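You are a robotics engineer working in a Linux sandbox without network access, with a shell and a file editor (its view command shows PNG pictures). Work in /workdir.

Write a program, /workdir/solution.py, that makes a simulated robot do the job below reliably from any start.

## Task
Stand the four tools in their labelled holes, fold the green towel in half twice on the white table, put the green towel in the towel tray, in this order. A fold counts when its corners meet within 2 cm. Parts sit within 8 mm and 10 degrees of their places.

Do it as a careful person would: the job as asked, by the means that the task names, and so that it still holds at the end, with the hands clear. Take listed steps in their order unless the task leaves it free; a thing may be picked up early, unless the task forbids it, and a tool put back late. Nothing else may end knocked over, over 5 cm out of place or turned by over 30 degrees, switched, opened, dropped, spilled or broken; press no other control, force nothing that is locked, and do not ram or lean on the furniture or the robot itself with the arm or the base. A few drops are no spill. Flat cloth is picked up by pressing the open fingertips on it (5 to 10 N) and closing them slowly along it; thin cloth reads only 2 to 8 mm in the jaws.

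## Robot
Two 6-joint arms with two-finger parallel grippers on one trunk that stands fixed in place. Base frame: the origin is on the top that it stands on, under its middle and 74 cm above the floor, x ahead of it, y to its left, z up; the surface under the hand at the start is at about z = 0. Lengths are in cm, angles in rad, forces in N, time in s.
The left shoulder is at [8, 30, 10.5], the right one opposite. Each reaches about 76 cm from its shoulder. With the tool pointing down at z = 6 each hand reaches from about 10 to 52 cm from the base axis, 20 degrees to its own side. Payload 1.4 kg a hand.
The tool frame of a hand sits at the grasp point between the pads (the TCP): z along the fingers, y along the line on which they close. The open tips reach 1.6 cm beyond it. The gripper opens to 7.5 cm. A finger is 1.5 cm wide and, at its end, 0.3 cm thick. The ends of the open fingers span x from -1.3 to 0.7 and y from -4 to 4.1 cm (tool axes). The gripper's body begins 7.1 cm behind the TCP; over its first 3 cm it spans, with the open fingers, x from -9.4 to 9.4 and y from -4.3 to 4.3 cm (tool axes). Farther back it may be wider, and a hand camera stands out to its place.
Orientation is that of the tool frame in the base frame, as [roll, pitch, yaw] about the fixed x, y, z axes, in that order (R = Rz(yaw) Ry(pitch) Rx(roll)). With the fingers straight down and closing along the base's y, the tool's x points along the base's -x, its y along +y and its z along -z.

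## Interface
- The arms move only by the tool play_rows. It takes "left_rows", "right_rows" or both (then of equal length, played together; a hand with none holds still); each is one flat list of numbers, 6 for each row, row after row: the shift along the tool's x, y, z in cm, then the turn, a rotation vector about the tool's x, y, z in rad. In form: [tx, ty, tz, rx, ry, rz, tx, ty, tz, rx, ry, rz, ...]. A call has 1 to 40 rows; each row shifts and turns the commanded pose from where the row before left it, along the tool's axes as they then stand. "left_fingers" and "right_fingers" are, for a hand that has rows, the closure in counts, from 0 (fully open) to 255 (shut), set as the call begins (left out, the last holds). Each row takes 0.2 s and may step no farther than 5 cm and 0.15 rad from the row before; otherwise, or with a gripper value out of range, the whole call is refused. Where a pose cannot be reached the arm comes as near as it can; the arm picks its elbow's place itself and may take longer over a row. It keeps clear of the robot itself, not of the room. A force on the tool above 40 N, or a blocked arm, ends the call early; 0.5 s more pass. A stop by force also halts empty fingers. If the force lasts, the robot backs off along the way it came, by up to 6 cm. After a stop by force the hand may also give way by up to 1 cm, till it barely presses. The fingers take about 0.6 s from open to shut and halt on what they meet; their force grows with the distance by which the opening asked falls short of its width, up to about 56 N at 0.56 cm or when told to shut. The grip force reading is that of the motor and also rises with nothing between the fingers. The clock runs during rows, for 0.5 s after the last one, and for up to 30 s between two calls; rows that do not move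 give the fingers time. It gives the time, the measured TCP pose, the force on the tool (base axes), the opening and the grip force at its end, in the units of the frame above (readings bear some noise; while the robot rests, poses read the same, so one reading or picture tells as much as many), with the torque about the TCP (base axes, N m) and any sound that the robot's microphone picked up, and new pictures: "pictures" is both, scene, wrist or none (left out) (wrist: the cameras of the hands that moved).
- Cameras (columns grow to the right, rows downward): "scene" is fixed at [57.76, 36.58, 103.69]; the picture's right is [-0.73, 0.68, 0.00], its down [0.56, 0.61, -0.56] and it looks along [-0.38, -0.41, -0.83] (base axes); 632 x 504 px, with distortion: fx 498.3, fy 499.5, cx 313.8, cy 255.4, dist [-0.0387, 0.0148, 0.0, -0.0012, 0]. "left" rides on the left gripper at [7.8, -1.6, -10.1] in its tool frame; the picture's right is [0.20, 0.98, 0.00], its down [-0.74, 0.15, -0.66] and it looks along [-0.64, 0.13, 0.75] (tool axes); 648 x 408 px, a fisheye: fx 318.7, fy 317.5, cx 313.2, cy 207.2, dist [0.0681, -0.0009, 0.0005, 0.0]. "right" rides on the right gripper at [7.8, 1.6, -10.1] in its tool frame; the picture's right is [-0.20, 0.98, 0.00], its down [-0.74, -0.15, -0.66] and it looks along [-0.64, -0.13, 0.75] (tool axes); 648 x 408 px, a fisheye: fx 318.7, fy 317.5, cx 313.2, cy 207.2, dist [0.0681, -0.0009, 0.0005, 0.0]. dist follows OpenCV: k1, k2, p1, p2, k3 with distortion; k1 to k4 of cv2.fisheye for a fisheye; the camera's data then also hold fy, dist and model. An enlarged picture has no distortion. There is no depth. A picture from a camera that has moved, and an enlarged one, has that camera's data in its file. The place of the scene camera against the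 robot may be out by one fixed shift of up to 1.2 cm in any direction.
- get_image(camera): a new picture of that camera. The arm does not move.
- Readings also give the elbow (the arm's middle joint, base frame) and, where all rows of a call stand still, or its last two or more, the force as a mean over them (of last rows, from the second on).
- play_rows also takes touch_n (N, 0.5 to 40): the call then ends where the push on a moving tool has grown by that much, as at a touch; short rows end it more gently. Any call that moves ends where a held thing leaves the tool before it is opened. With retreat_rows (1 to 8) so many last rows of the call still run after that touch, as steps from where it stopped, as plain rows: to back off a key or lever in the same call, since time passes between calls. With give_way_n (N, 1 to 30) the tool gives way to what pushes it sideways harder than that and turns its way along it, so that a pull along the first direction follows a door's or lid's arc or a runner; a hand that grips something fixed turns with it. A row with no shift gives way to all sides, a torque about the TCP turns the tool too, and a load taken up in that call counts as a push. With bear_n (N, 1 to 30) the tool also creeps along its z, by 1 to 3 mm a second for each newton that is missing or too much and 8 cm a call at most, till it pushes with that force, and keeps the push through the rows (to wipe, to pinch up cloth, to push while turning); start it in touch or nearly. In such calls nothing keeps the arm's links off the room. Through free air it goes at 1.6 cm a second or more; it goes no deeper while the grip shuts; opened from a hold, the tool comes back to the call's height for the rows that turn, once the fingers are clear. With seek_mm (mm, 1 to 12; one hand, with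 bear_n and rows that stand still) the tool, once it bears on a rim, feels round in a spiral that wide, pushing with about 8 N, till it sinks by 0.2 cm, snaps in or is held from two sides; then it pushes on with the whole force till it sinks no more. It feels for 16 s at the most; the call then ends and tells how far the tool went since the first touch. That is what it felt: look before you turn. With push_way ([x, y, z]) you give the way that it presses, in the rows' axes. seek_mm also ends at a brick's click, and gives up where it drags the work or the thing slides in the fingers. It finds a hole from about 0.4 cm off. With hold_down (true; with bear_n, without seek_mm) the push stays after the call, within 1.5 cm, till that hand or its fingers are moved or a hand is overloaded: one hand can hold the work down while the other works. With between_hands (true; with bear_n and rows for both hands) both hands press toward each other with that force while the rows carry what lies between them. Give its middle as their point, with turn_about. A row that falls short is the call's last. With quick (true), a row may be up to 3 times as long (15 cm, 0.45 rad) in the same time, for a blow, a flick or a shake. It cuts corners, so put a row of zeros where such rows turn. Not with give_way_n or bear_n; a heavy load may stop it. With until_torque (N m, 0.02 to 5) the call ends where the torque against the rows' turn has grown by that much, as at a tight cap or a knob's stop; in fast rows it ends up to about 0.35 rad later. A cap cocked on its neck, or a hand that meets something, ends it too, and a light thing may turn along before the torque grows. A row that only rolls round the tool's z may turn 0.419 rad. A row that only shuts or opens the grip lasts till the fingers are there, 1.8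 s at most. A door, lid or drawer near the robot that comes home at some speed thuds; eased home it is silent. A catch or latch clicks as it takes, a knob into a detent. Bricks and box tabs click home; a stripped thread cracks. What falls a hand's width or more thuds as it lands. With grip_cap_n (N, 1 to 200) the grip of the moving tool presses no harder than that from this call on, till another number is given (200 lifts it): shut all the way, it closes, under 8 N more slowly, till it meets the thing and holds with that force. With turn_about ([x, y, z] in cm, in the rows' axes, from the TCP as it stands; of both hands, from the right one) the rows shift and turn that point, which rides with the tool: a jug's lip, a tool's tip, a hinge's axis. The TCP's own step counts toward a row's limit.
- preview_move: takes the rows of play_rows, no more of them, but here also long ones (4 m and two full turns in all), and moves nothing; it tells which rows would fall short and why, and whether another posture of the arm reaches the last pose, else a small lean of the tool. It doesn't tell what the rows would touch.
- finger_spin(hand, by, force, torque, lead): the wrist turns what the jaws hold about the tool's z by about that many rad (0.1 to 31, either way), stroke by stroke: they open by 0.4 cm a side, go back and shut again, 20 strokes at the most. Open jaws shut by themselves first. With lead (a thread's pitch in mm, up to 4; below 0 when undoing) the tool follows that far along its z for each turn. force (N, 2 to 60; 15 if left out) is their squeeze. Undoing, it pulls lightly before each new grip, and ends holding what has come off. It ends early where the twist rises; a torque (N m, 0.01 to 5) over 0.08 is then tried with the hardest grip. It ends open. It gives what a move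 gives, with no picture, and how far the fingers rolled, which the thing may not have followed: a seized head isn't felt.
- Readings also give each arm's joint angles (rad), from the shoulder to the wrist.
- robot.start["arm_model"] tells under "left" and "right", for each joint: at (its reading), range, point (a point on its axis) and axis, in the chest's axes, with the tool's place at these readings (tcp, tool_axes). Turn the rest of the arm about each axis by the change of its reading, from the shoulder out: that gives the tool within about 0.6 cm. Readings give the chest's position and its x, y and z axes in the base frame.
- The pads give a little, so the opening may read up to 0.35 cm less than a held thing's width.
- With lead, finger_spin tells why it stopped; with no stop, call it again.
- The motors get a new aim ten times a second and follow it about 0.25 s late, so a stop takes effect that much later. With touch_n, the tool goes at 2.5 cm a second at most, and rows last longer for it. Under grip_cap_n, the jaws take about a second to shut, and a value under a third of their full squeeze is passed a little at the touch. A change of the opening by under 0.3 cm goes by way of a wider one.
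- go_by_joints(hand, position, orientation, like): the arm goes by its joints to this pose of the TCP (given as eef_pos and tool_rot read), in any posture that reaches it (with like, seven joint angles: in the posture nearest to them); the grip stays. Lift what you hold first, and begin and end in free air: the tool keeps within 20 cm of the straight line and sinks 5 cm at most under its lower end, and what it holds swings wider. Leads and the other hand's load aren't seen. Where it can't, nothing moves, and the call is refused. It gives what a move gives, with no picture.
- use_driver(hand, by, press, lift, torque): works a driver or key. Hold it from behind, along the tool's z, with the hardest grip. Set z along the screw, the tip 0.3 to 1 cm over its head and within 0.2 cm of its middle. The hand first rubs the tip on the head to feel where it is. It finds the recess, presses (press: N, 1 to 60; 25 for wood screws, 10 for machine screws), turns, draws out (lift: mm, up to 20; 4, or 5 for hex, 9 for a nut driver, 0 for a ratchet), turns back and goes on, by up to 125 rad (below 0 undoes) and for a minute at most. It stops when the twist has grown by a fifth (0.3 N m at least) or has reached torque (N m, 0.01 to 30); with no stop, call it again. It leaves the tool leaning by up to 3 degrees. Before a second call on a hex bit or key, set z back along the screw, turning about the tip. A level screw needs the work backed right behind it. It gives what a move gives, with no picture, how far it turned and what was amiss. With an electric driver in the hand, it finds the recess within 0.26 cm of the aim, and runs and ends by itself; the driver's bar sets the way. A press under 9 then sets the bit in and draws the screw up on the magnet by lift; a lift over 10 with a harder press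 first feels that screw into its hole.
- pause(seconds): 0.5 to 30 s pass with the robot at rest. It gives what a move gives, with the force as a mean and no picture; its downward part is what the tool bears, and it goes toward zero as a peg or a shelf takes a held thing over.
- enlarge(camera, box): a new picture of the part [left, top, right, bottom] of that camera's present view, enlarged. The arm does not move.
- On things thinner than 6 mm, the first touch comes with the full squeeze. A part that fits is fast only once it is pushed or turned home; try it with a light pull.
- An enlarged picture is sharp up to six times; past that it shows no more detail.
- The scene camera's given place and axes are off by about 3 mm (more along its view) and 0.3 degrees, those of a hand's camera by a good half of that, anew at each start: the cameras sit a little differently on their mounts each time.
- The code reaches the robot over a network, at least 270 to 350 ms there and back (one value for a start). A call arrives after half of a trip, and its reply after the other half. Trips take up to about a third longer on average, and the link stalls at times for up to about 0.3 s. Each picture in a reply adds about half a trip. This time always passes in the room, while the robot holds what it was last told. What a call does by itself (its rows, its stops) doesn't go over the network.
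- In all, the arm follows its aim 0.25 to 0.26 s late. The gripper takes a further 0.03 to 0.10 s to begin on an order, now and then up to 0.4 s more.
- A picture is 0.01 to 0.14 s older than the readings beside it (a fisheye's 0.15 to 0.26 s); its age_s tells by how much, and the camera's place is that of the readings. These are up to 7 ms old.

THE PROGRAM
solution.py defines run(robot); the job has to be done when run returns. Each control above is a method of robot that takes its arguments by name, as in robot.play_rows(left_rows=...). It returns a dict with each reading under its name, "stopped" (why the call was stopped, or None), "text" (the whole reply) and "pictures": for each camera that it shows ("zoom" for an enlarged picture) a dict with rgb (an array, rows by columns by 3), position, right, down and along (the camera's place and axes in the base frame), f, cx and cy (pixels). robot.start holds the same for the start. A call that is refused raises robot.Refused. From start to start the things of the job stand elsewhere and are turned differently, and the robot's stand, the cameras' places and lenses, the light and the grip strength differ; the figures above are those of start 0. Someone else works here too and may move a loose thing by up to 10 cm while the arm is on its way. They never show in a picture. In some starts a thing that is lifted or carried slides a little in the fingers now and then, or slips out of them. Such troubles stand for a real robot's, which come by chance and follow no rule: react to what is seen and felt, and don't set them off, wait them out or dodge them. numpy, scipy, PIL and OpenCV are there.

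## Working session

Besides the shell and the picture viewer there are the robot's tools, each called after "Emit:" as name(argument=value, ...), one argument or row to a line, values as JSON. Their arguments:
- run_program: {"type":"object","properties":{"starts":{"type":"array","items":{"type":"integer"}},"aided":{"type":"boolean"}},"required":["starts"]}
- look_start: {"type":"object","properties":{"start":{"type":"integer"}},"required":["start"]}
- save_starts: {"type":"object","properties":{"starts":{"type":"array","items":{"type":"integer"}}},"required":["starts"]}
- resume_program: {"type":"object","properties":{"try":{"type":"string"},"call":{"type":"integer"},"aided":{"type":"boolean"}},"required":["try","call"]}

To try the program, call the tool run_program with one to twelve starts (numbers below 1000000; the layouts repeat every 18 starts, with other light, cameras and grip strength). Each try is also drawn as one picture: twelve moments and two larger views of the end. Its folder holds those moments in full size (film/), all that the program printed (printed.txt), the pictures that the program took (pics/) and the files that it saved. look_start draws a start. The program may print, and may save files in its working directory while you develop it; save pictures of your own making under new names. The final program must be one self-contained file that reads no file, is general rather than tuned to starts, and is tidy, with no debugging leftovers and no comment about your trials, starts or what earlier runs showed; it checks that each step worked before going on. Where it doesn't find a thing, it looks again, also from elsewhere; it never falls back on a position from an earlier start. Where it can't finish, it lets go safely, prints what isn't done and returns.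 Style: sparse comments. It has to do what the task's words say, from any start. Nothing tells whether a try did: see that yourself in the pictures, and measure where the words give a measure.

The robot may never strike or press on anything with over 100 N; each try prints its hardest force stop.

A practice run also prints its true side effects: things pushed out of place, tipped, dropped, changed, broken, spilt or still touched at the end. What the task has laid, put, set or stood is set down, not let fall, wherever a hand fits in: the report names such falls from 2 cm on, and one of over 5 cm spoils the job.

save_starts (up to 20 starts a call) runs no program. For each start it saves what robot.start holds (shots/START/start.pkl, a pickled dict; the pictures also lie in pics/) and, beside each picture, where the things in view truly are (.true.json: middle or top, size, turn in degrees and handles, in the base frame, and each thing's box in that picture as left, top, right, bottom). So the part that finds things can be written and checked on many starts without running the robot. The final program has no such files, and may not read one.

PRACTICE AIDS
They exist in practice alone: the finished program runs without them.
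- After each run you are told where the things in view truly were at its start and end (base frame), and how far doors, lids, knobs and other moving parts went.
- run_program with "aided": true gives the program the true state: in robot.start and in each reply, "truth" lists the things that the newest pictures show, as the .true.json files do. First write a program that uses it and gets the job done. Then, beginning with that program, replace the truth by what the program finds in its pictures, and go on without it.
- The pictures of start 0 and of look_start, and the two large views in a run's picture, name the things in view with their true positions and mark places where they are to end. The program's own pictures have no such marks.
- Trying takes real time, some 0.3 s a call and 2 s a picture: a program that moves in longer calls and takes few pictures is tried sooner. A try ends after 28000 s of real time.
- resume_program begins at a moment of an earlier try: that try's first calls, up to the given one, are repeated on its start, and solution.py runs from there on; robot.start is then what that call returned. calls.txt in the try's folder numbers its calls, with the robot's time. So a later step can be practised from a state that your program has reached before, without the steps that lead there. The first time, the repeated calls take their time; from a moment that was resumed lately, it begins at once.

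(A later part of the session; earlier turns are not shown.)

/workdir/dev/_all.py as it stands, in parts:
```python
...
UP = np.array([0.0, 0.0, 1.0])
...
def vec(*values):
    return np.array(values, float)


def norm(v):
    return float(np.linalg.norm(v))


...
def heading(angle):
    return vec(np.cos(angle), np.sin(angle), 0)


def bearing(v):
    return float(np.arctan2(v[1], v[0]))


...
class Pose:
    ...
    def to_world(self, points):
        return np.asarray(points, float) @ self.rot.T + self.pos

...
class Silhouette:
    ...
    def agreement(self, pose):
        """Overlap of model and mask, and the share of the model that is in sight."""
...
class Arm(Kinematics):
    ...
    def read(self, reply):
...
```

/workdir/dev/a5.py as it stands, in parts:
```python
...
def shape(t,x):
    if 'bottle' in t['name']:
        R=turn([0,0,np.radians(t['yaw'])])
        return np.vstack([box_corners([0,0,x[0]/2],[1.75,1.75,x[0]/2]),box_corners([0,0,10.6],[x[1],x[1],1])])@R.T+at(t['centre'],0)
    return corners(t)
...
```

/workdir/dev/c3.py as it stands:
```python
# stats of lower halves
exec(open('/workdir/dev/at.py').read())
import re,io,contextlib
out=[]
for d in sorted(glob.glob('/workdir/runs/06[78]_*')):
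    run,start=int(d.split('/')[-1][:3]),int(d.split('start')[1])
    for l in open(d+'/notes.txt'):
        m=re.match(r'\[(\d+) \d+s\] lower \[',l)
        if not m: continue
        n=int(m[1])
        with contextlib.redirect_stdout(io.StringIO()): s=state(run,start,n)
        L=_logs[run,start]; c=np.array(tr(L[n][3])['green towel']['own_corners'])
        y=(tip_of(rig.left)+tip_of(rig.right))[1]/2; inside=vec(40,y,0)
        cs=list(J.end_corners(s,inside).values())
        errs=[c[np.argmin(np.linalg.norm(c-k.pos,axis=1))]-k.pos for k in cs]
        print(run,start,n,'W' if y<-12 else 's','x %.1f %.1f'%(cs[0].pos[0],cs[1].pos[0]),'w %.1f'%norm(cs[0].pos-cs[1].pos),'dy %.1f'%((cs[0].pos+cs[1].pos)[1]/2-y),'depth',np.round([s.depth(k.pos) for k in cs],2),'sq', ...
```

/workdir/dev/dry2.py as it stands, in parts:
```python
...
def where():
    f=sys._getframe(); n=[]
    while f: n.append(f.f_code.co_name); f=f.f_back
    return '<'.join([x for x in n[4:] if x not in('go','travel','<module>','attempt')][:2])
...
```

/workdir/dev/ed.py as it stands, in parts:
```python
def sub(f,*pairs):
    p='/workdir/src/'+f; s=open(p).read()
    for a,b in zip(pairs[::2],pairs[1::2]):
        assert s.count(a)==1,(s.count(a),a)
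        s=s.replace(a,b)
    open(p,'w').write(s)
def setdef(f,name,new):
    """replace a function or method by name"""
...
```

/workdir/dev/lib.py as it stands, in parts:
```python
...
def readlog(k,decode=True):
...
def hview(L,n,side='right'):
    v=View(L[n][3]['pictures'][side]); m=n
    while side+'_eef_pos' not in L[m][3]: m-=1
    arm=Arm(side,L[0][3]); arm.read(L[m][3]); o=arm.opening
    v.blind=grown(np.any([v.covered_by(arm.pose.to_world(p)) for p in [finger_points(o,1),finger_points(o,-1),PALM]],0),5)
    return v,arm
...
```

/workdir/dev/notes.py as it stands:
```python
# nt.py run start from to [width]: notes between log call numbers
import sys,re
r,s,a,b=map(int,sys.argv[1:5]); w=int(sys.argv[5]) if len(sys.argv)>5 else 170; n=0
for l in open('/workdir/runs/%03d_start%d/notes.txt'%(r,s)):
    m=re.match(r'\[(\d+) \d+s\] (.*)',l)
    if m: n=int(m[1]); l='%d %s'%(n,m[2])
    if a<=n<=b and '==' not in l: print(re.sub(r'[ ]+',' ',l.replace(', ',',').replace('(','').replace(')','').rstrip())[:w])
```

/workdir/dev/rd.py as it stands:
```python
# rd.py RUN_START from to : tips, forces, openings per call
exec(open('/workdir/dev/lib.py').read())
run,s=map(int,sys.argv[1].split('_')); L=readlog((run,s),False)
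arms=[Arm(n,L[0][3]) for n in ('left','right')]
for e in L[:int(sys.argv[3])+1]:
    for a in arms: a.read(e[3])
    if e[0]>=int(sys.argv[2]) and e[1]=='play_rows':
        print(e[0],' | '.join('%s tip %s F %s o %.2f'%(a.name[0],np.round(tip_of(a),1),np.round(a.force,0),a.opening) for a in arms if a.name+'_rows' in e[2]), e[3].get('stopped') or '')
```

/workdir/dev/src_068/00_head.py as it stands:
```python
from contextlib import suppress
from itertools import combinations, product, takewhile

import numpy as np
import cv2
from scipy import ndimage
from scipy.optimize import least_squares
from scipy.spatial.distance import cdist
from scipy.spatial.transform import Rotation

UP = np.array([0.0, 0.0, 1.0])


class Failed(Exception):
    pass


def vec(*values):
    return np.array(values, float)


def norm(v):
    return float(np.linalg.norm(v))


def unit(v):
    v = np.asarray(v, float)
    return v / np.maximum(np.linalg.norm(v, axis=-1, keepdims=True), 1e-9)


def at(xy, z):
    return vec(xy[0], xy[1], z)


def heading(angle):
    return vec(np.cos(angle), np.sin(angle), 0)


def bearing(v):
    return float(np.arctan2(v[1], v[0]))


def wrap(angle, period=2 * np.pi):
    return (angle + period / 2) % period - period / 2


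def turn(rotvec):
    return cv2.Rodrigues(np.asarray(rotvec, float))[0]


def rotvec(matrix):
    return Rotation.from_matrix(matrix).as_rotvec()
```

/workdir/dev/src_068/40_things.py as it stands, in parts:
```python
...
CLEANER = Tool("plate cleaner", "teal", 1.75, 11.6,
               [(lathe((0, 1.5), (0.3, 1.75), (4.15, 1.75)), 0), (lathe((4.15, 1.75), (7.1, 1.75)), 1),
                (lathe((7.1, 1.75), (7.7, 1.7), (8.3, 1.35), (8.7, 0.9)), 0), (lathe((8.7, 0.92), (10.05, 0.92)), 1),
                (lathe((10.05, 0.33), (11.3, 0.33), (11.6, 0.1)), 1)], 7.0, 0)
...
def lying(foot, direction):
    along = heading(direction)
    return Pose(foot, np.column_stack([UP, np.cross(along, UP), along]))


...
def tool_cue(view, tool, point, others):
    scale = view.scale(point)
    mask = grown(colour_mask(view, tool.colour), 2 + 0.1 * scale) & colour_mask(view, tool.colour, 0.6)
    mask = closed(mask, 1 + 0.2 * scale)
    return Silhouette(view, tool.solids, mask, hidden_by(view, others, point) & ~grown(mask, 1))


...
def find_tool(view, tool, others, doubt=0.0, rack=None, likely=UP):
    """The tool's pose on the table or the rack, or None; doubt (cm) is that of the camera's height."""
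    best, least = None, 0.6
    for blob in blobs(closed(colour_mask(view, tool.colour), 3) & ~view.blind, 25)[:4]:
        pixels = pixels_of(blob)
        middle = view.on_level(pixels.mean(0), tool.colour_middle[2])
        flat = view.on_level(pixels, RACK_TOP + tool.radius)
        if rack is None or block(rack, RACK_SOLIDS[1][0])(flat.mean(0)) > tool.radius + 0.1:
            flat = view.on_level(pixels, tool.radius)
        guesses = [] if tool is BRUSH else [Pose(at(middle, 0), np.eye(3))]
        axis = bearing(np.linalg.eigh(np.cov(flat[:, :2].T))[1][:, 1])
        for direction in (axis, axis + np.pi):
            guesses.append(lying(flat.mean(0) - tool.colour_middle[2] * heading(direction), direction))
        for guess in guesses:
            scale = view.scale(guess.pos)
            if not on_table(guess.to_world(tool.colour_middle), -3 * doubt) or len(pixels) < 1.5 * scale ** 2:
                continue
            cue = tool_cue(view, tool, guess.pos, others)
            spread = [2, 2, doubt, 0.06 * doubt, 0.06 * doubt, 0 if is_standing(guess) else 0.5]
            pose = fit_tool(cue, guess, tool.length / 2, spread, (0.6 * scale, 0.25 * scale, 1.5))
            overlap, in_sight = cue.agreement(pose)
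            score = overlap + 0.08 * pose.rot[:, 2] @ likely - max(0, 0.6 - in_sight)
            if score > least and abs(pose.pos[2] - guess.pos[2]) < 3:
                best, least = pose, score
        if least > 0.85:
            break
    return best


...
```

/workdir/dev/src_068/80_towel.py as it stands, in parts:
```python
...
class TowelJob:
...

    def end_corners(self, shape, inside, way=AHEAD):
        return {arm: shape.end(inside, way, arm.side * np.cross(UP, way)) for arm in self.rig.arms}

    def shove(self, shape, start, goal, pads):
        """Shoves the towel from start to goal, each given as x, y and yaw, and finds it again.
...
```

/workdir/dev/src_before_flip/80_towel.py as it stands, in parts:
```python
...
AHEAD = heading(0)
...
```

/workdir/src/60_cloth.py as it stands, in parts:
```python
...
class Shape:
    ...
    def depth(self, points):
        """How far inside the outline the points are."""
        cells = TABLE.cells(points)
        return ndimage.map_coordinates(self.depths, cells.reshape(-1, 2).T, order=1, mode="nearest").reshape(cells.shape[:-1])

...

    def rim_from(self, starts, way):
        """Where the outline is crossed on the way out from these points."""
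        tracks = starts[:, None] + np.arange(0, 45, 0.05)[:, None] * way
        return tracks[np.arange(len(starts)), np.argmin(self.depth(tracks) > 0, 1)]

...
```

```bash
cd /workdir && cat > dev/c5.py <<'E'
import glob,re,sys,numpy as np
np.set_printoptions(precision=1,suppress=True,linewidth=200,sign=' ')
F=r'-?\d+\.?\d*'
rows=[]
for d in sorted(glob.glob('/workdir/runs/%s_*'%sys.argv[1])):
    S={}
    for l in open(d+'/notes.txt'):
        t=l.split('] ',1)[-1]; k=t.split(' ')[0]
        v=np.array([float(x) for x in re.findall(F,t)])
        if k in('end','around','gripped','clamped','lower','low','opened'): S[k]=v
        if k=='==': S={}
        if k=='patted' and 'low' in S:
            fin=v[6:].reshape(4,3); cl=S['clamped'][6:].reshape(4,3); low=S['low']; ar=S['around']
            wide=ar[1]-ar[4]>20
            for i,name in enumerate('LR'):
                tipc=S['clamped'][3*i:3*i+3]; top=np.linalg.norm(cl-tipc,axis=1)<4.5
                if not top.any(): continue
                bot=~top&(np.linalg.norm(fin-fin[top].mean(0),axis=1)<6)
                if not bot.any(): continue
                sg=np.array([1,1 if i==0 else -1])
                meas=S['end'][3*i:3*i+2]; tipa=ar[3*i:3*i+2]; tipl=low[3*i:3*i+2]; lo=S['lower'][3*i:3*i+2]
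                g=S['gripped'][2+3*i:4+3*i]; T=lambda a:a[6:].reshape(4,3)
                r=[fin[top].mean(0)[:2]-fin[bot].mean(0)[:2], meas-tipa, -g, T(ar)[top].mean(0)[:2]-tipa, cl[top].mean(0)[:2]-tipc[:2], fin[top].mean(0)[:2]-tipl, tipl-lo-g, T(low)[bot].mean(0)[:2]-lo, fin[bot].mean(0)[:2]-T(low)[bot].mean(0)[:2]]
                r=np.array(r)*sg; rows.append((wide,i,r))
                if len(sys.argv)<3: print(d[14:17],d.split('start')[1],'W' if wide else 's',name,'x',r[:,0],'out',r[:,1])
print('cols: final err | meas-tipAround | -grip | true-tipAround | true-tipClamped | final-tipLow | hand err | lower meas err | lower moved')
for w in (1,0):
  for i in (0,1):
    R=np.array([r for a,b,r in rows if a==w and b==i])
    if len(R): print(w,i,len(R),'x',R.mean(0)[:,0],R.std(0)[:,0],'\n      out',R.mean(0)[:,1],R.std(0)[:,1])
E
python3 dev/c5.py '06[3-8]'
```

```text
068 72 W L x [ 0.7  0.6  0.4  1.2  1.5  1.5 -0.2  0.2  0. ] out [-0.6  3.3  3.4  2.7  1.9  2.8 -0.1 -0.2  0. ]
068 72 W R x [ 0.2  0.1  0.1  0.4  0.4  0.4 -0.1  0.1 -0.1] out [-0.2  2.   2.1  2.5  1.5  2.3 -0.1  0.3 -0. ]
068 72 s R x [ 0.1  1.7  1.3  1.8  1.7  1.9 -0.3  0.   0.2] out [-0.5  2.4  2.6  2.1  1.2  2.4 -0.2  0.2 -0.1]
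068 73 W L x [-1.2  1.1  0.9 -0.1 -0.2 -0.7 -0.2 -0.6  0. ] out [-0.7  3.1  3.2  2.8  1.9  2.2  0.2 -0.1  0. ]
068 73 W R x [ 0.1  0.2  0.2 -0.1  0.3  0.2 -0.2 -0.3  0. ] out [-0.2  1.7  1.9  1.9  1.5  2.1  0.4  0.8 -0. ]
068 76 W R x [-0.3 -0.2 -0.2 -0.5 -0.8 -0.4 -0.3 -0.1  0. ] out [-0.1  1.6  2.1  1.8  1.2  1.9  0.1 -0.1 -0. ]
068 76 s R x [ 0.   0.9  0.8  0.5  0.6  1.5 -0.3 -0.1  0.5] out [-0.4  2.4  2.9  2.5  1.6  1.7 -0.   0.  -0.9]
068 79 W L x [ 0.5  0.3  0.2  0.   0.2  0.2 -0.1 -0.6  0. ] out [-0.6  3.   3.   3.   2.2  2.7  0.   0.2  0.1]
068 79 W R x [-0.4  0.4  0.4  0.2 -0.2  0.5 -0.3 -0.   0.2] out [-0.   2.5  2.8  2.5  1.5  2.7  0.2  0.1 -0. ]
068 79 s R x [ 0.9 -0.3 -0.4 -0.7  0.2  0.4 -0.1 -0.2  0.1] out [-1.2  2.7  3.   2.3  1.2  1.8 -0.2 -0.2 -0. ]
068 80 W L x [-0.7  0.9  0.8  0.   0.5 -0.3 -0.4 -0.6 -0.1] out [-0.2  2.8  2.9  2.4  1.8  2.7  0.2  0.2  0. ]
068 80 W R x [-0.6  0.8  0.7  0.3  0.3  1.  -0.2  0.5  0.2] out [ 0.1  1.8  2.1  1.6  0.9  1.8  0.2 -0.2 -0. ]
068 80 s R x [ 0.1  1.   0.6  0.9  0.7  1.3 -0.2 -0.1  0.5] out [-0.3  2.6  2.9  2.4  1.6  2.1  0.1 -0.1 -0.4]
068 82 W L x [-0.1  0.  -0.1 -0.4 -0.1  0.2 -0.1  0.3  0. ] out [-0.4  2.3  2.4  2.3  1.8  2.2  0.   0.2  0. ]
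068 82 W R x [-0.4  0.3  0.3 -0.6 -0.9 -0.2 -0.2 -0.3  0. ] out [ 0.1  2.2  2.5  2.1  1.4  2.2  0.2 -0.2 -0. ]
cols: final err | meas-tipAround | -grip | true-tipAround | true-tipClamped | final-tipLow | hand err | lower meas err | lower moved
1 0 5 x [-0.2  0.6  0.4  0.1  0.4  0.2 -0.2 -0.3 -0. ] [ 0.7  0.4  0.4  0.5  0.6  0.7  0.1  0.4  0. ] 
      out [-0.5  2.9  3.   2.6  1.9  2.5  0.1  0.1  0. ] [ 0.2  0.3  0.3  0.3  0.1  0.3  0.1  0.1  0. ]
1 1 6 x [-0.2  0.3  0.2 -0.  -0.1  0.3 -0.2 -0.   0.1] [ 0.3  0.3  0.3  0.4  0.5  0.5  0.1  0.3  0.1] 
      out [-0.1  2.   2.3  2.1  1.3  2.2  0.2  0.1  0. ] [ 0.1  0.3  0.3  0.3  0.2  0.3  0.1  0.3  0. ]
0 1 4 x [ 0.3  0.9  0.6  0.6  0.8  1.3 -0.2 -0.1  0.3] [ 0.4  0.7  0.6  0.9  0.6  0.5  0.1  0.1  0.2] 
      out [-0.6  2.5  2.8  2.3  1.4  2.  -0.1 -0.  -0.4] [ 0.3  0.1  0.2  0.2  0.2  0.3  0.1  0.2  0.3]
```

```bash
cd /workdir && python3 dev/lm.py 5 300 68_77 130 162 206 240 291 330 68_81 136 156 221 68_83 126 178 201 233 298 335 68_73 177 241 283 68_78 409 452
```

```text
(no output)
```

View /workdir/v/m.png

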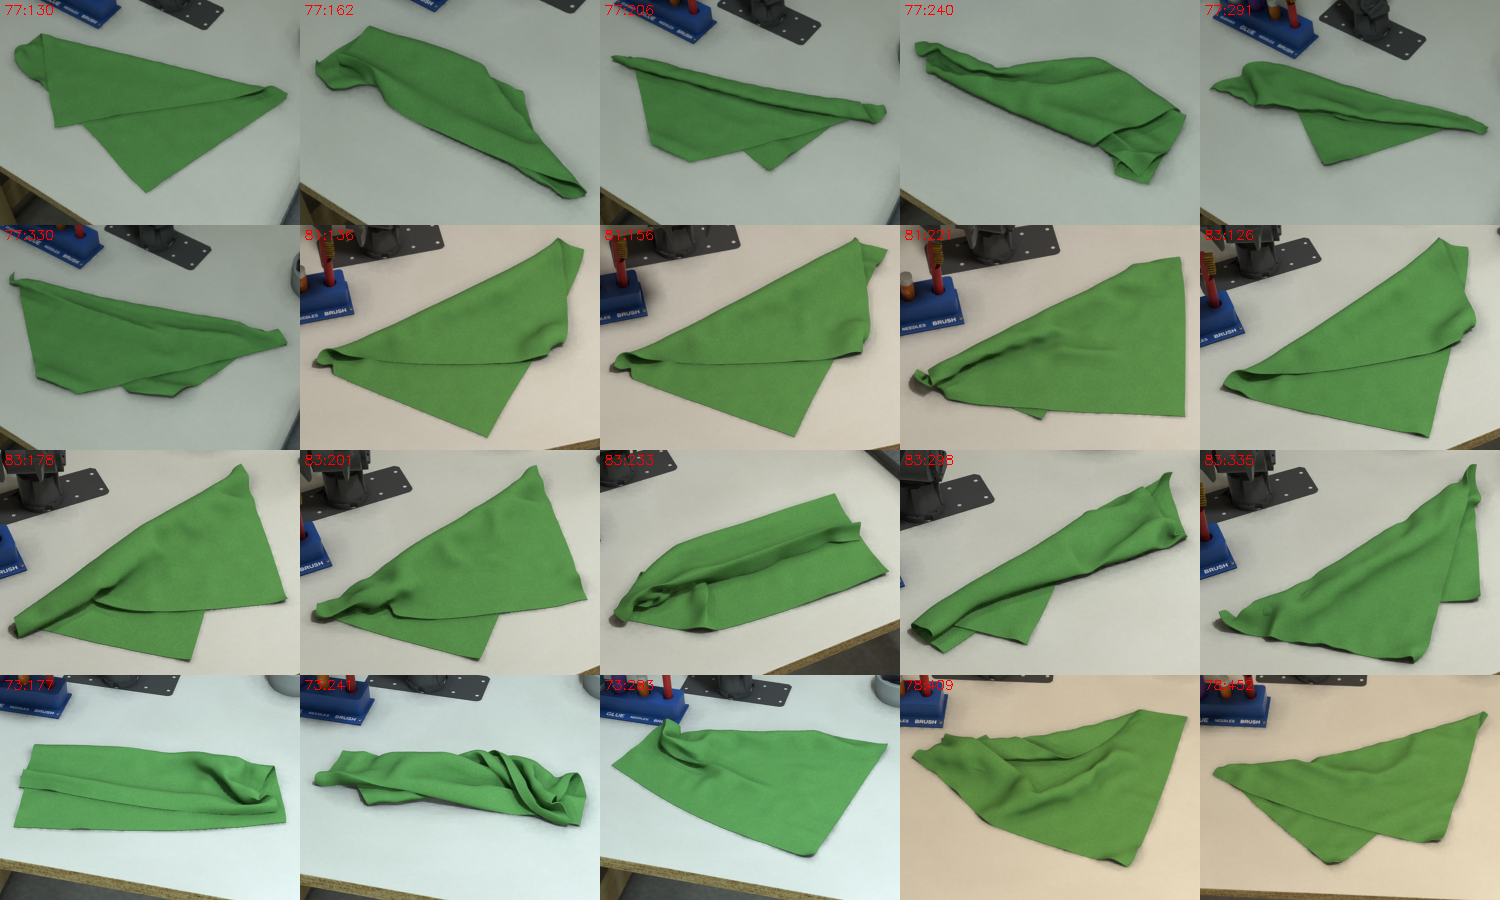

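```bash
cd /workdir && python3 dev/notes.py 68 81 136 190 200 | head -32; echo; python3 dev/notes.py 68 83 178 200 200;  echo; python3 dev/notes.py 68 78 339 362 200
```

```text
136 703 [[12.3,-2.1],102,[26.7,-43.3],70,[46.6,-22.6],93,[15.6,1.3],107] [[46.7,-22.6,0.1],[28.6,-43.9,1.7],[31.9,-9.3,0.1],[15.3,1.5,0.1]],0.57,3.2
136 flaps []
138 match [ 1. -0.8] 0.867
147 match [ 0. -0.3] 0.872
147 down ['right',[0.05,0.37],0.178,0.03]
 ! 151 stopped in row 2 right hand: the held thing left the tool; the commanded pose is now the measured one ['stopped in row 2 right hand: the held thing left the tool; the commanded pose is now the 
151 gripped [0.0] [[46.1,-21.1,0.1],[29.0,-43.2,1.7],[33.8,-9.3,0.1],[15.5,1.9,0.1]]
Trying again: the right hand does not hold the towel
156 698 [[12.3,-2.3],113,[27.3,-42.8],72,[46.0,-21.0],93,[34.2,-8.0],129,[15.8,1.6],83] [[46.1,-21.1,0.1],[29.0,-43.2,1.7],[33.8,-9.3,0.1],[15.5,1.9,0.1]],0.57,3.1
156 flaps []
158 match [ 0.7 -0.9] 0.887
166 match [-0.3 0. ] 0.876
166 down ['right',[ 0.42,-0.03],0.200,0.01]
 ! 170 stopped in row 2 right hand: the held thing left the tool; the commanded pose is now the measured one ['stopped in row 2 right hand: the held thing left the tool; the commanded pose is now the 
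170 gripped [0.0] [[45.9,-20.6,0.1],[29.1,-43.0,1.7],[34.1,-8.8,0.1],[15.1,1.8,0.1]]
Trying again: the right hand does not hold the towel
175 694 [[27.3,-42.5],71,[45.8,-20.6],92,[34.1,-7.3],117,[16.6,1.4],81,[12.3,-2.2],102] [[45.9,-20.6,0.1],[29.1,-43.0,1.7],[34.1,-8.8,0.1],[16.4,1.7,0.1]],0.57,3.1
175 flaps []
177 match [ 0.6 -0.9] 0.869
186 match [0.2 0. ] 0.902
186 down ['right',[-0.13, 0.05],0.230,0.01]
190 gripped [0.25] [[45.9,-20.6,0.1],[29.3,-42.9,1.6],[34.5,-5.1,0.1],[15.5,0.1,2.1]]

178 671 [[29.8,-41.5],72,[43.0,-23.4],100,[39.5,-7.5],102,[12.3,1.0],54] [[39.9,-7.2,0.8],[13.5,0.7,0.6],[43.4,-23.2,0.5],[29.3,-41.8,0.1]],0.54,4.1
178 flaps [[39.54,-7.5 ],[ 29.81,-41.5 ],2,np.False_,0.190,-0.64]
181 match [ 0. -1.8] 0.942
182 match [1.4 0.1] 0.88
190 match [-0.1 0.9] 0.948
191 match [-0.6 0.2] 0.915
191 down ['left',[ 0.16,-0.86],0.794,0.049,'right',[ 0.5 ,-0.25],0.225,-0.049]
 ! 195 stopped in row 4 left hand: the held thing left the tool; the commanded pose is now the measured one ['stopped in row 4 left hand: the held thing left the tool; the commanded pose is now the me
195 gripped [0.0,0.36] [[40.5,-7.3,0.1],[13.7,-0.9,1.1],[43.5,-25.1,0.5],[28.0,-40.7,2.0]]
Trying again: the left hand does not hold the towel

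339 485 [[26.7,-37.3],113,[39.4,-36.8],95,[35.4,1.6],95,[24.5,1.0],91] [[39.4,-37.1,0.1],[27.1,-37.3,1.3],[33.9,-0.2,0.3],[35.5,1.7,0.1]],0.4,3.0
339 flaps [[35.43, 1.59],[ 39.43,-36.79],2,np.True_,0.0,-0.54]
342 match [-0.3 0.3] 0.972
343 match [ 0.2 -0.5] 0.971
357 match [0. 0.1] 0.977
358 match [-0.5 -0.2] 0.974
358 down ['left',[-0.19, 0.01],0.278,-0.11,'right',[0.69,0.12],0.184,-0.01]
362 gripped [0.36,0.02] [[39.9,-37.1,1.2],[28.6,-37.4,1.3],[32.7,-0.4,3.6],[35.9,1.4,0.1]]
Trying again: the right hand does not hold the towel
```

```bash
cd /workdir && cut -c1-260 runs/068_start75/notes.txt | sed 's/  */ /g' | grep -n "" | sed -n '1,200p' | grep -i "cleaner\|Trying\|!\|clearing" | head -50
```

```text
4:[4 8s] survey {'plate cleaner': (([ 37.26, -34.41, 5.8 ]), 90), 'bed glue': (([ 30.57, -31.29, 4.6 ]), 90), 'needle tube': (([ 33.65, -40.3 , 3.7 ]), 90), 'brush': (([ 27.61, -55.71, 0.7 ]), 261)} []
12:[22 45s] survey {'plate cleaner': (([ 37.26, -34.41, 5.8 ]), 90), 'bed glue': (([ 30.58, -31.29, 4.6 ]), 90), 'brush': (([ 27.61, -55.71, 0.7 ]), 261)} ['needle tube']
20:[40 81s] survey {'plate cleaner': (([ 37.26, -34.41, 5.8 ]), 90), 'brush': (([ 27.61, -55.71, 0.7 ]), 261)} ['needle tube', 'bed glue']
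21:[40 81s] plan plate cleaner 1.6 {'yaw': (-0.14), 'tilt': 0.3, 'cost': (0.45), 'jaws': 5.9, 'rise': 7.8} [-1.19 -0.21 0.52 0.96 -0. -0. ]
22:[42 84s] hole plate cleaner [0] [ 0.28 -0.93 0.57] [ 0.01 0.01 -0. ] [-0.58 1.83] 0.479 [0.96 0.53]
23:[44 90s] seen plate cleaner (([ 0.53, -0.07, -0.22]), ([-0.77, -1.34, -0.02]))
25: ! 49 stopped in row 18 (right hand): the held thing left the tool; the commanded pose is now the measured one ['stopped in row 18 (right hand): the held thing left the tool; the commanded pose is now the measured one']
26:Trying again: stopped in row 18 (right hand): the held thing left the tool
27:[53 112s] in hole? plate cleaner [-0.2 -0.03 -2.77] [7.16 0.99] [0. 0.]
28:[53 112s] survey {'plate cleaner': (([ 22.15, -54.04, 1.75]), -27), 'brush': (([ 29.15, -56.55, 0.7 ]), -86)} ['needle tube', 'bed glue']
29:[53 112s] plan plate cleaner -9.0 None None
30:[53 112s] clearing 1.6 {'along': 3.48, 'tilt': 0, 'cost': 0.15, 'lean': 0, 'reverse': 0, 'jaws': 5.7, 'rise': 5.55}
31:[55 120s] seen plate cleaner (([-0.72, -0.71, 4.71]), ([21.14, 53.95, 57.06]))
32:Trying again: the plate cleaner is no longer where it was
33:[59 131s] in hole? plate cleaner [-0.2 -0.03 -2.77] [7.16 0.99] [0. 0.]
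34:[59 131s] survey {'plate cleaner': (([ 22.16, -54.04, 1.75]), -27), 'brush': (([ 29.16, -56.55, 0.7 ]), -86)} ['needle tube', 'bed glue']
36:[59 131s] clearing 1.6 {'along': 5.85, 'tilt': 0, 'cost': 0.28, 'lean': 0.14, 'reverse': 0, 'jaws': 3.6, 'rise': 4.5}
41:[71 163s] in hole? plate cleaner [-0.19 -0.05 -2.76] [7.01 1.52] [0. 0.]
43:[71 163s] survey {'plate cleaner': (([ 21.97, -53.94, 1.75]), -27), 'brush': (([ 33.29, -36.26, 0.7 ]), 260)} ['needle tube', 'bed glue']
52:[92 216s] in hole? plate cleaner [-0.19 -0.05 -2.76] [7.01 1.52] [0. 0.]
53:[92 216s] survey {'plate cleaner': (([ 21.99, -53.94, 1.75]), -27)} ['needle tube', 'bed glue', 'brush']
54:[92 216s] plan plate cleaner -9.0 None None
55:[92 216s] clearing 1.6 {'along': 3.48, 'tilt': 0, 'cost': 0.15, 'lean': 0, 'reverse': 0, 'jaws': 5.7, 'rise': 5.55}
56:[94 225s] seen plate cleaner (([-0.89, -0.93, 4.72]), ([23.55, 54.07, 57.16]))
57:Trying again: the plate cleaner is no longer where it was
58:[98 236s] in hole? plate cleaner [-0.18 -0.03 -2.66] [6.58 1.3 ] [0. 0.]
59:[98 236s] survey {'plate cleaner': (([ 21.97, -53.94, 1.75]), -27)} ['needle tube', 'bed glue', 'brush']
60:[98 236s] plan plate cleaner -9.0 None None
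61:[98 236s] clearing 1.6 {'along': 3.48, 'tilt': 0, 'cost': 0.15, 'lean': 0, 'reverse': 0, 'jaws': 5.7, 'rise': 5.55}
62:[100 244s] seen plate cleaner (([-1.02, -0.9 , 4.67]), ([22.55, 54.72, 57.1 ]))
63:Trying again: the plate cleaner is no longer where it was
64:[104 255s] in hole? plate cleaner [-0.19 -0.05 -2.76] [7.01 1.52] [0. 0.]
65:[104 255s] survey {'plate cleaner': (([ 21.98, -53.93, 1.75]), -27)} ['needle tube', 'bed glue', 'brush']
66:[104 255s] plan plate cleaner -9.0 None None
67:[104 255s] clearing 1.6 {'along': 3.48, 'tilt': 0, 'cost': 0.15, 'lean': 0, 'reverse': 0, 'jaws': 5.7, 'rise': 5.55}
68:[106 263s] seen plate cleaner (([-0.94, -0.87, 4.74]), ([22.91, 53.86, 57.15]))
69:Trying again: the plate cleaner is no longer where it was
70:[110 275s] in hole? plate cleaner [-0.19 -0.04 -2.71] [6.8 1.53] [0. 0.]
71:[110 275s] survey {'plate cleaner': (([ 21.97, -53.94, 1.75]), -27)} ['needle tube', 'bed glue', 'brush']
72:[110 275s] TOOLS DONE ['the plate cleaner is not in its hole'] [([15.5, -43.9, 4.1], 0, 0.4), ([15.5, -48.4, 5.0], 0, 0.4), ([22.1, -53.9, 1.7], 90, -0.3), ([15.6, -39.3, 6.9], 0, 0.4)]
73:Not done: the plate cleaner is not in its hole
```

```bash
cd /workdir && python3 dev/lm.py 3 500 full 68_75 53 55 94; cat runs/068_start75/printed.txt | head; ls runs/068_start75; python3 dev/rd.py 68_75 45 52
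```

```text
max 23.3 23.3
calls.txt
film
film.png
log.pkl
notes.txt
pics
printed.txt
solution.py
45 r tip [ 37.9 -34.4   6.3] F [-0.  0.  2.] o 5.88 
46 r tip [ 37.7 -34.4   5.1] F [ 1. -1.  0.] o 5.88 
47 r tip [ 37.6 -34.5   4.8] F [-0.  0.  0.] o 3.44 
48 r tip [ 37.6 -34.4   7.7] F [ 1.  0. -1.] o 3.35 
49 r tip [ 18.1 -53.6  11.1] F [-1.  0. -1.] o 0.00 stopped in row 18 (right hand): the held thing left the tool; the commanded pose is now the measured one
50 r tip [ 18.2 -53.6  11.1] F [-0.  0. -0.] o 1.62 
51 r tip [ 18.2 -53.7  14.7] F [-0.  2. -3.] o 1.62 
52 r tip [ 14.2 -43.2  16.4] F [ 0. -1.  1.] o 1.62 
```

View /workdir/v/m.png

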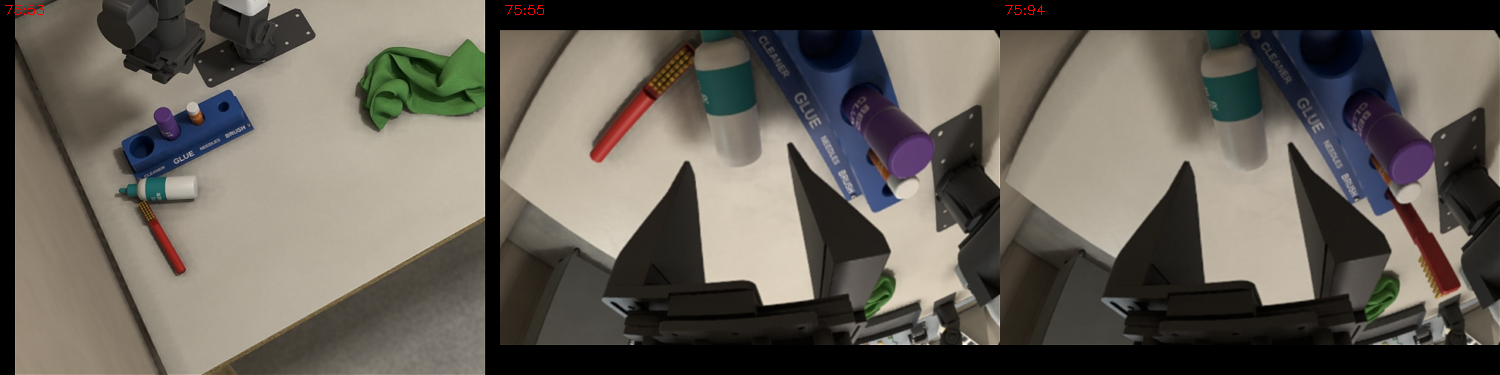

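```bash
cd /workdir && python3 - <<'E'
exec(open('/workdir/dev/ed.py').read())
sub('40_things.py','for direction in (axis, axis + np.pi):','for direction in [axis, axis + np.pi] + ([bearing(likely)] if likely[2] < 0.7 else []):')
E
cat > dev/c6.py <<'E'
exec(open('/workdir/dev/lib.py').read())
L=readlog((68,75))
rack=Pose([15.5,-46.45,0],np.eye(3))
for n in (55,94,100):
    v,arm=hview(L,n)
    d=np.radians(-27-90); where=lying(vec(22.1,-54,1.75)-5.8*heading(d),d)
    s=find_tool(v,CLEANER,{},0.5,rack,where.rot[:,2])
    print(s.to_world(7*UP)-where.to_world(7*UP),np.degrees(s.rot[:,2]-where.rot[:,2]), tool_cue(v,CLEANER,s.pos,{}).agreement(s))
E
python3 dev/c6.py
```

```text
[ 0.12 -0.6   0.03] [-2.    1.07 -0.37] (np.float64(0.9647473560517039), np.float64(0.9887595343235648))
[-0.09 -0.51 -0.01] [-2.14  1.15 -0.2 ] (np.float64(0.9725019364833463), np.float64(0.9928825622775801))
[-0.14 -0.53  0.03] [-2.21  1.19 -0.15] (np.float64(0.9683222526398123), np.float64(0.9931809065383073))
```

```bash
cd /workdir && python3 - <<'E'
exec(open('/workdir/dev/ed.py').read())
sub('00_head.py','from scipy.spatial.transform import Rotation\n','from scipy.spatial.transform import Rotation\nfrom scipy.stats import siegelslopes\n')
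setdef('60_cloth.py','side','''
    def side(self, start, way, steps):
        """A point and the outward direction of the straight side that is met on the way out from beside start."""
        leftward = np.cross(UP, way)
        tracks = (start + steps[:, None] * leftward)[:, None] + np.arange(0, 45, 0.05)[:, None] * way
        slope, distance = siegelslopes(0.05 * np.argmin(self.depth(tracks) > 0, 1), steps)
        return start + distance * way, unit(way - slope * leftward)
''')
setdef('60_cloth.py','rim_from','')
setdef('60_cloth.py','end','''
    def end(self, inside, way, hand):
        """The frame at the left (hand 1) or right (-1) corner of the end toward way; x runs along the end, y into the cloth."""
        point, way = self.side(inside, way, np.linspace(-5, 5, 15))
        beside, across = self.side(point - 1.5 * way, hand * np.cross(UP, way), hand * np.linspace(0, 6, 15))
        point, way = self.side(beside - 2 * way, way, -hand * np.linspace(1.5, 12, 15))
        corner = np.linalg.lstsq([way, across], [point @ way, beside @ across], rcond=None)[0]
        return Pose(corner, np.c_[-hand * np.cross(UP, way), -way, UP])
''')
setdef('80_towel.py','end_corners','''
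    def end_corners(self, shape, inside, way=AHEAD):
        return {arm: shape.end(inside, way, arm.side) for arm in self.rig.arms}
''')
E
python3 dev/c3.py | cut -c1-140 | sed 's/ sq  err//; s/, /,/g' | awk 'NR<9 || (NR>20 && NR<32) || NR>40'
```

```text
67 60 238 W x 45.9 45.3 w 39.1 dy -0.0 depth [-0.27 -0.09] [[-2.9,-0.5,0.1],[-3.0,0.1,0.1]]
67 61 223 W x 44.8 45.1 w 39.3 dy -0.7 depth [-0.31 -0.26] [[-3.0,-0.3,0.1],[-3.0,0.0,0.1]]
67 62 217 W x 47.2 45.6 w 39.6 dy -0.1 depth [-0.21 -0.35] [[0.1,-0.1,0.1],[0.3,0.0,0.1]]
67 62 311 W x 43.7 49.3 w 39.9 dy 3.9 depth [-0.29 -0.46] [[0.1,-0.3,0.1],[-0.1,0.1,0.1]]
67 68 215 W x 50.6 44.1 w 39.0 dy -4.5 depth [-0.39 -0.18] [[-0.2,0.0,1.0],[-0.0,0.1,0.1]]
67 69 230 W x 49.5 43.3 w 39.1 dy -3.7 depth [-0.3  -0.18] [[-0.1,-0.1,0.1],[-0.0,-0.1,0.1]]
67 70 412 W x 44.6 41.7 w 39.5 dy -1.6 depth [-0.13 -0.23] [[-5.9,0.5,0.3],[-5.8,0.6,0.1]]
67 71 235 W x 48.9 48.9 w 40.1 dy 1.3 depth [-0.31 -0.85] [[-0.2,-0.3,0.1],[-0.1,0.4,0.1]]
68 73 591 W x 48.2 45.1 w 39.5 dy 0.1 depth [-0.34 -0.18] [[-0.4,-0.2,0.1],[-0.2,-0.2,0.1]]
68 74 300 W x 49.9 45.5 w 39.1 dy -3.2 depth [-0.05 -0.61] [[0.2,0.1,0.1],[0.2,0.1,0.1]]
68 74 303 W x 50.7 46.1 w 39.0 dy -3.3 depth [-0.19 -0.5 ] [[0.1,0.1,0.0],[0.2,-0.0,0.1]]
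68 74 384 W x 48.3 47.9 w 39.7 dy 0.1 depth [-0.2 -0.8] [[0.4,-0.6,0.1],[0.1,0.2,0.1]]
68 74 387 W x 48.4 48.5 w 39.7 dy 0.5 depth [-0.13 -0.25] [[0.4,-0.5,0.1],[-0.0,0.1,0.5]]
68 74 467 W x 50.1 46.2 w 38.6 dy -3.4 depth [-0.13 -0.39] [[-0.1,0.2,0.1],[0.3,-0.1,0.1]]
68 74 470 W x 50.8 46.5 w 38.5 dy -3.6 depth [-0.09 -0.51] [[-0.1,0.4,0.0],[0.4,-0.0,0.1]]
68 74 550 W x 47.9 47.5 w 40.1 dy 0.1 depth [-0.32 -0.53] [[0.3,-0.7,0.1],[0.1,0.6,0.6]]
68 74 553 W x 47.9 48.0 w 39.9 dy 0.5 depth [-0.26 -0.33] [[0.4,-0.6,0.1],[0.1,0.4,0.7]]
68 76 261 W x 47.7 48.5 w 39.4 dy 1.6 depth [-0.28 -0.34] [[0.1,-0.3,0.1],[0.1,0.0,0.1]]
68 76 348 s x 48.0 47.6 w 14.8 dy -1.0 depth [-0.14 -0.39] [[-0.3,-14.6,0.4],[-0.3,-0.2,0.1]]
68 80 312 W x 50.7 48.8 w 39.5 dy -1.2 depth [-0.22 -0.45] [[-0.1,-0.2,0.1],[-0.2,0.3,0.1]]
68 80 517 W x 49.1 48.0 w 39.0 dy -0.3 depth [-0.09 -0.17] [[-0.1,-0.0,0.1],[-0.0,0.1,0.5]]
68 80 608 s x 47.1 46.1 w 14.7 dy -0.9 depth [-0.4  -0.16] [[-1.2,-14.7,0.1],[-0.2,-0.0,0.1]]
68 82 256 W x 45.0 44.1 w 39.5 dy -0.4 depth [-0.32 -0.26] [[-4.5,-0.2,0.1],[-4.5,0.2,0.2]]
68 82 259 W x 49.3 48.5 w 39.4 dy -0.6 depth [-0.34 -0.27] [[-0.3,-0.2,0.2],[-0.2,0.0,0.1]]
68 82 316 W x 48.5 49.0 w 39.3 dy 0.7 depth [-0.16 -0.44] [[-0.1,0.1,0.1],[-0.2,0.2,0.1]]
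68 82 424 s x 49.3 47.5 w 18.1 dy 2.1 depth [-0.9  -0.26] [[0.4,-11.4,0.1],[0.2,0.2,0.1]]
68 82 428 s x 49.8 47.2 w 18.0 dy 1.1 depth [-0.71 -0.27] [[-0.2,-10.8,0.1],[0.2,0.3,0.1]]
```

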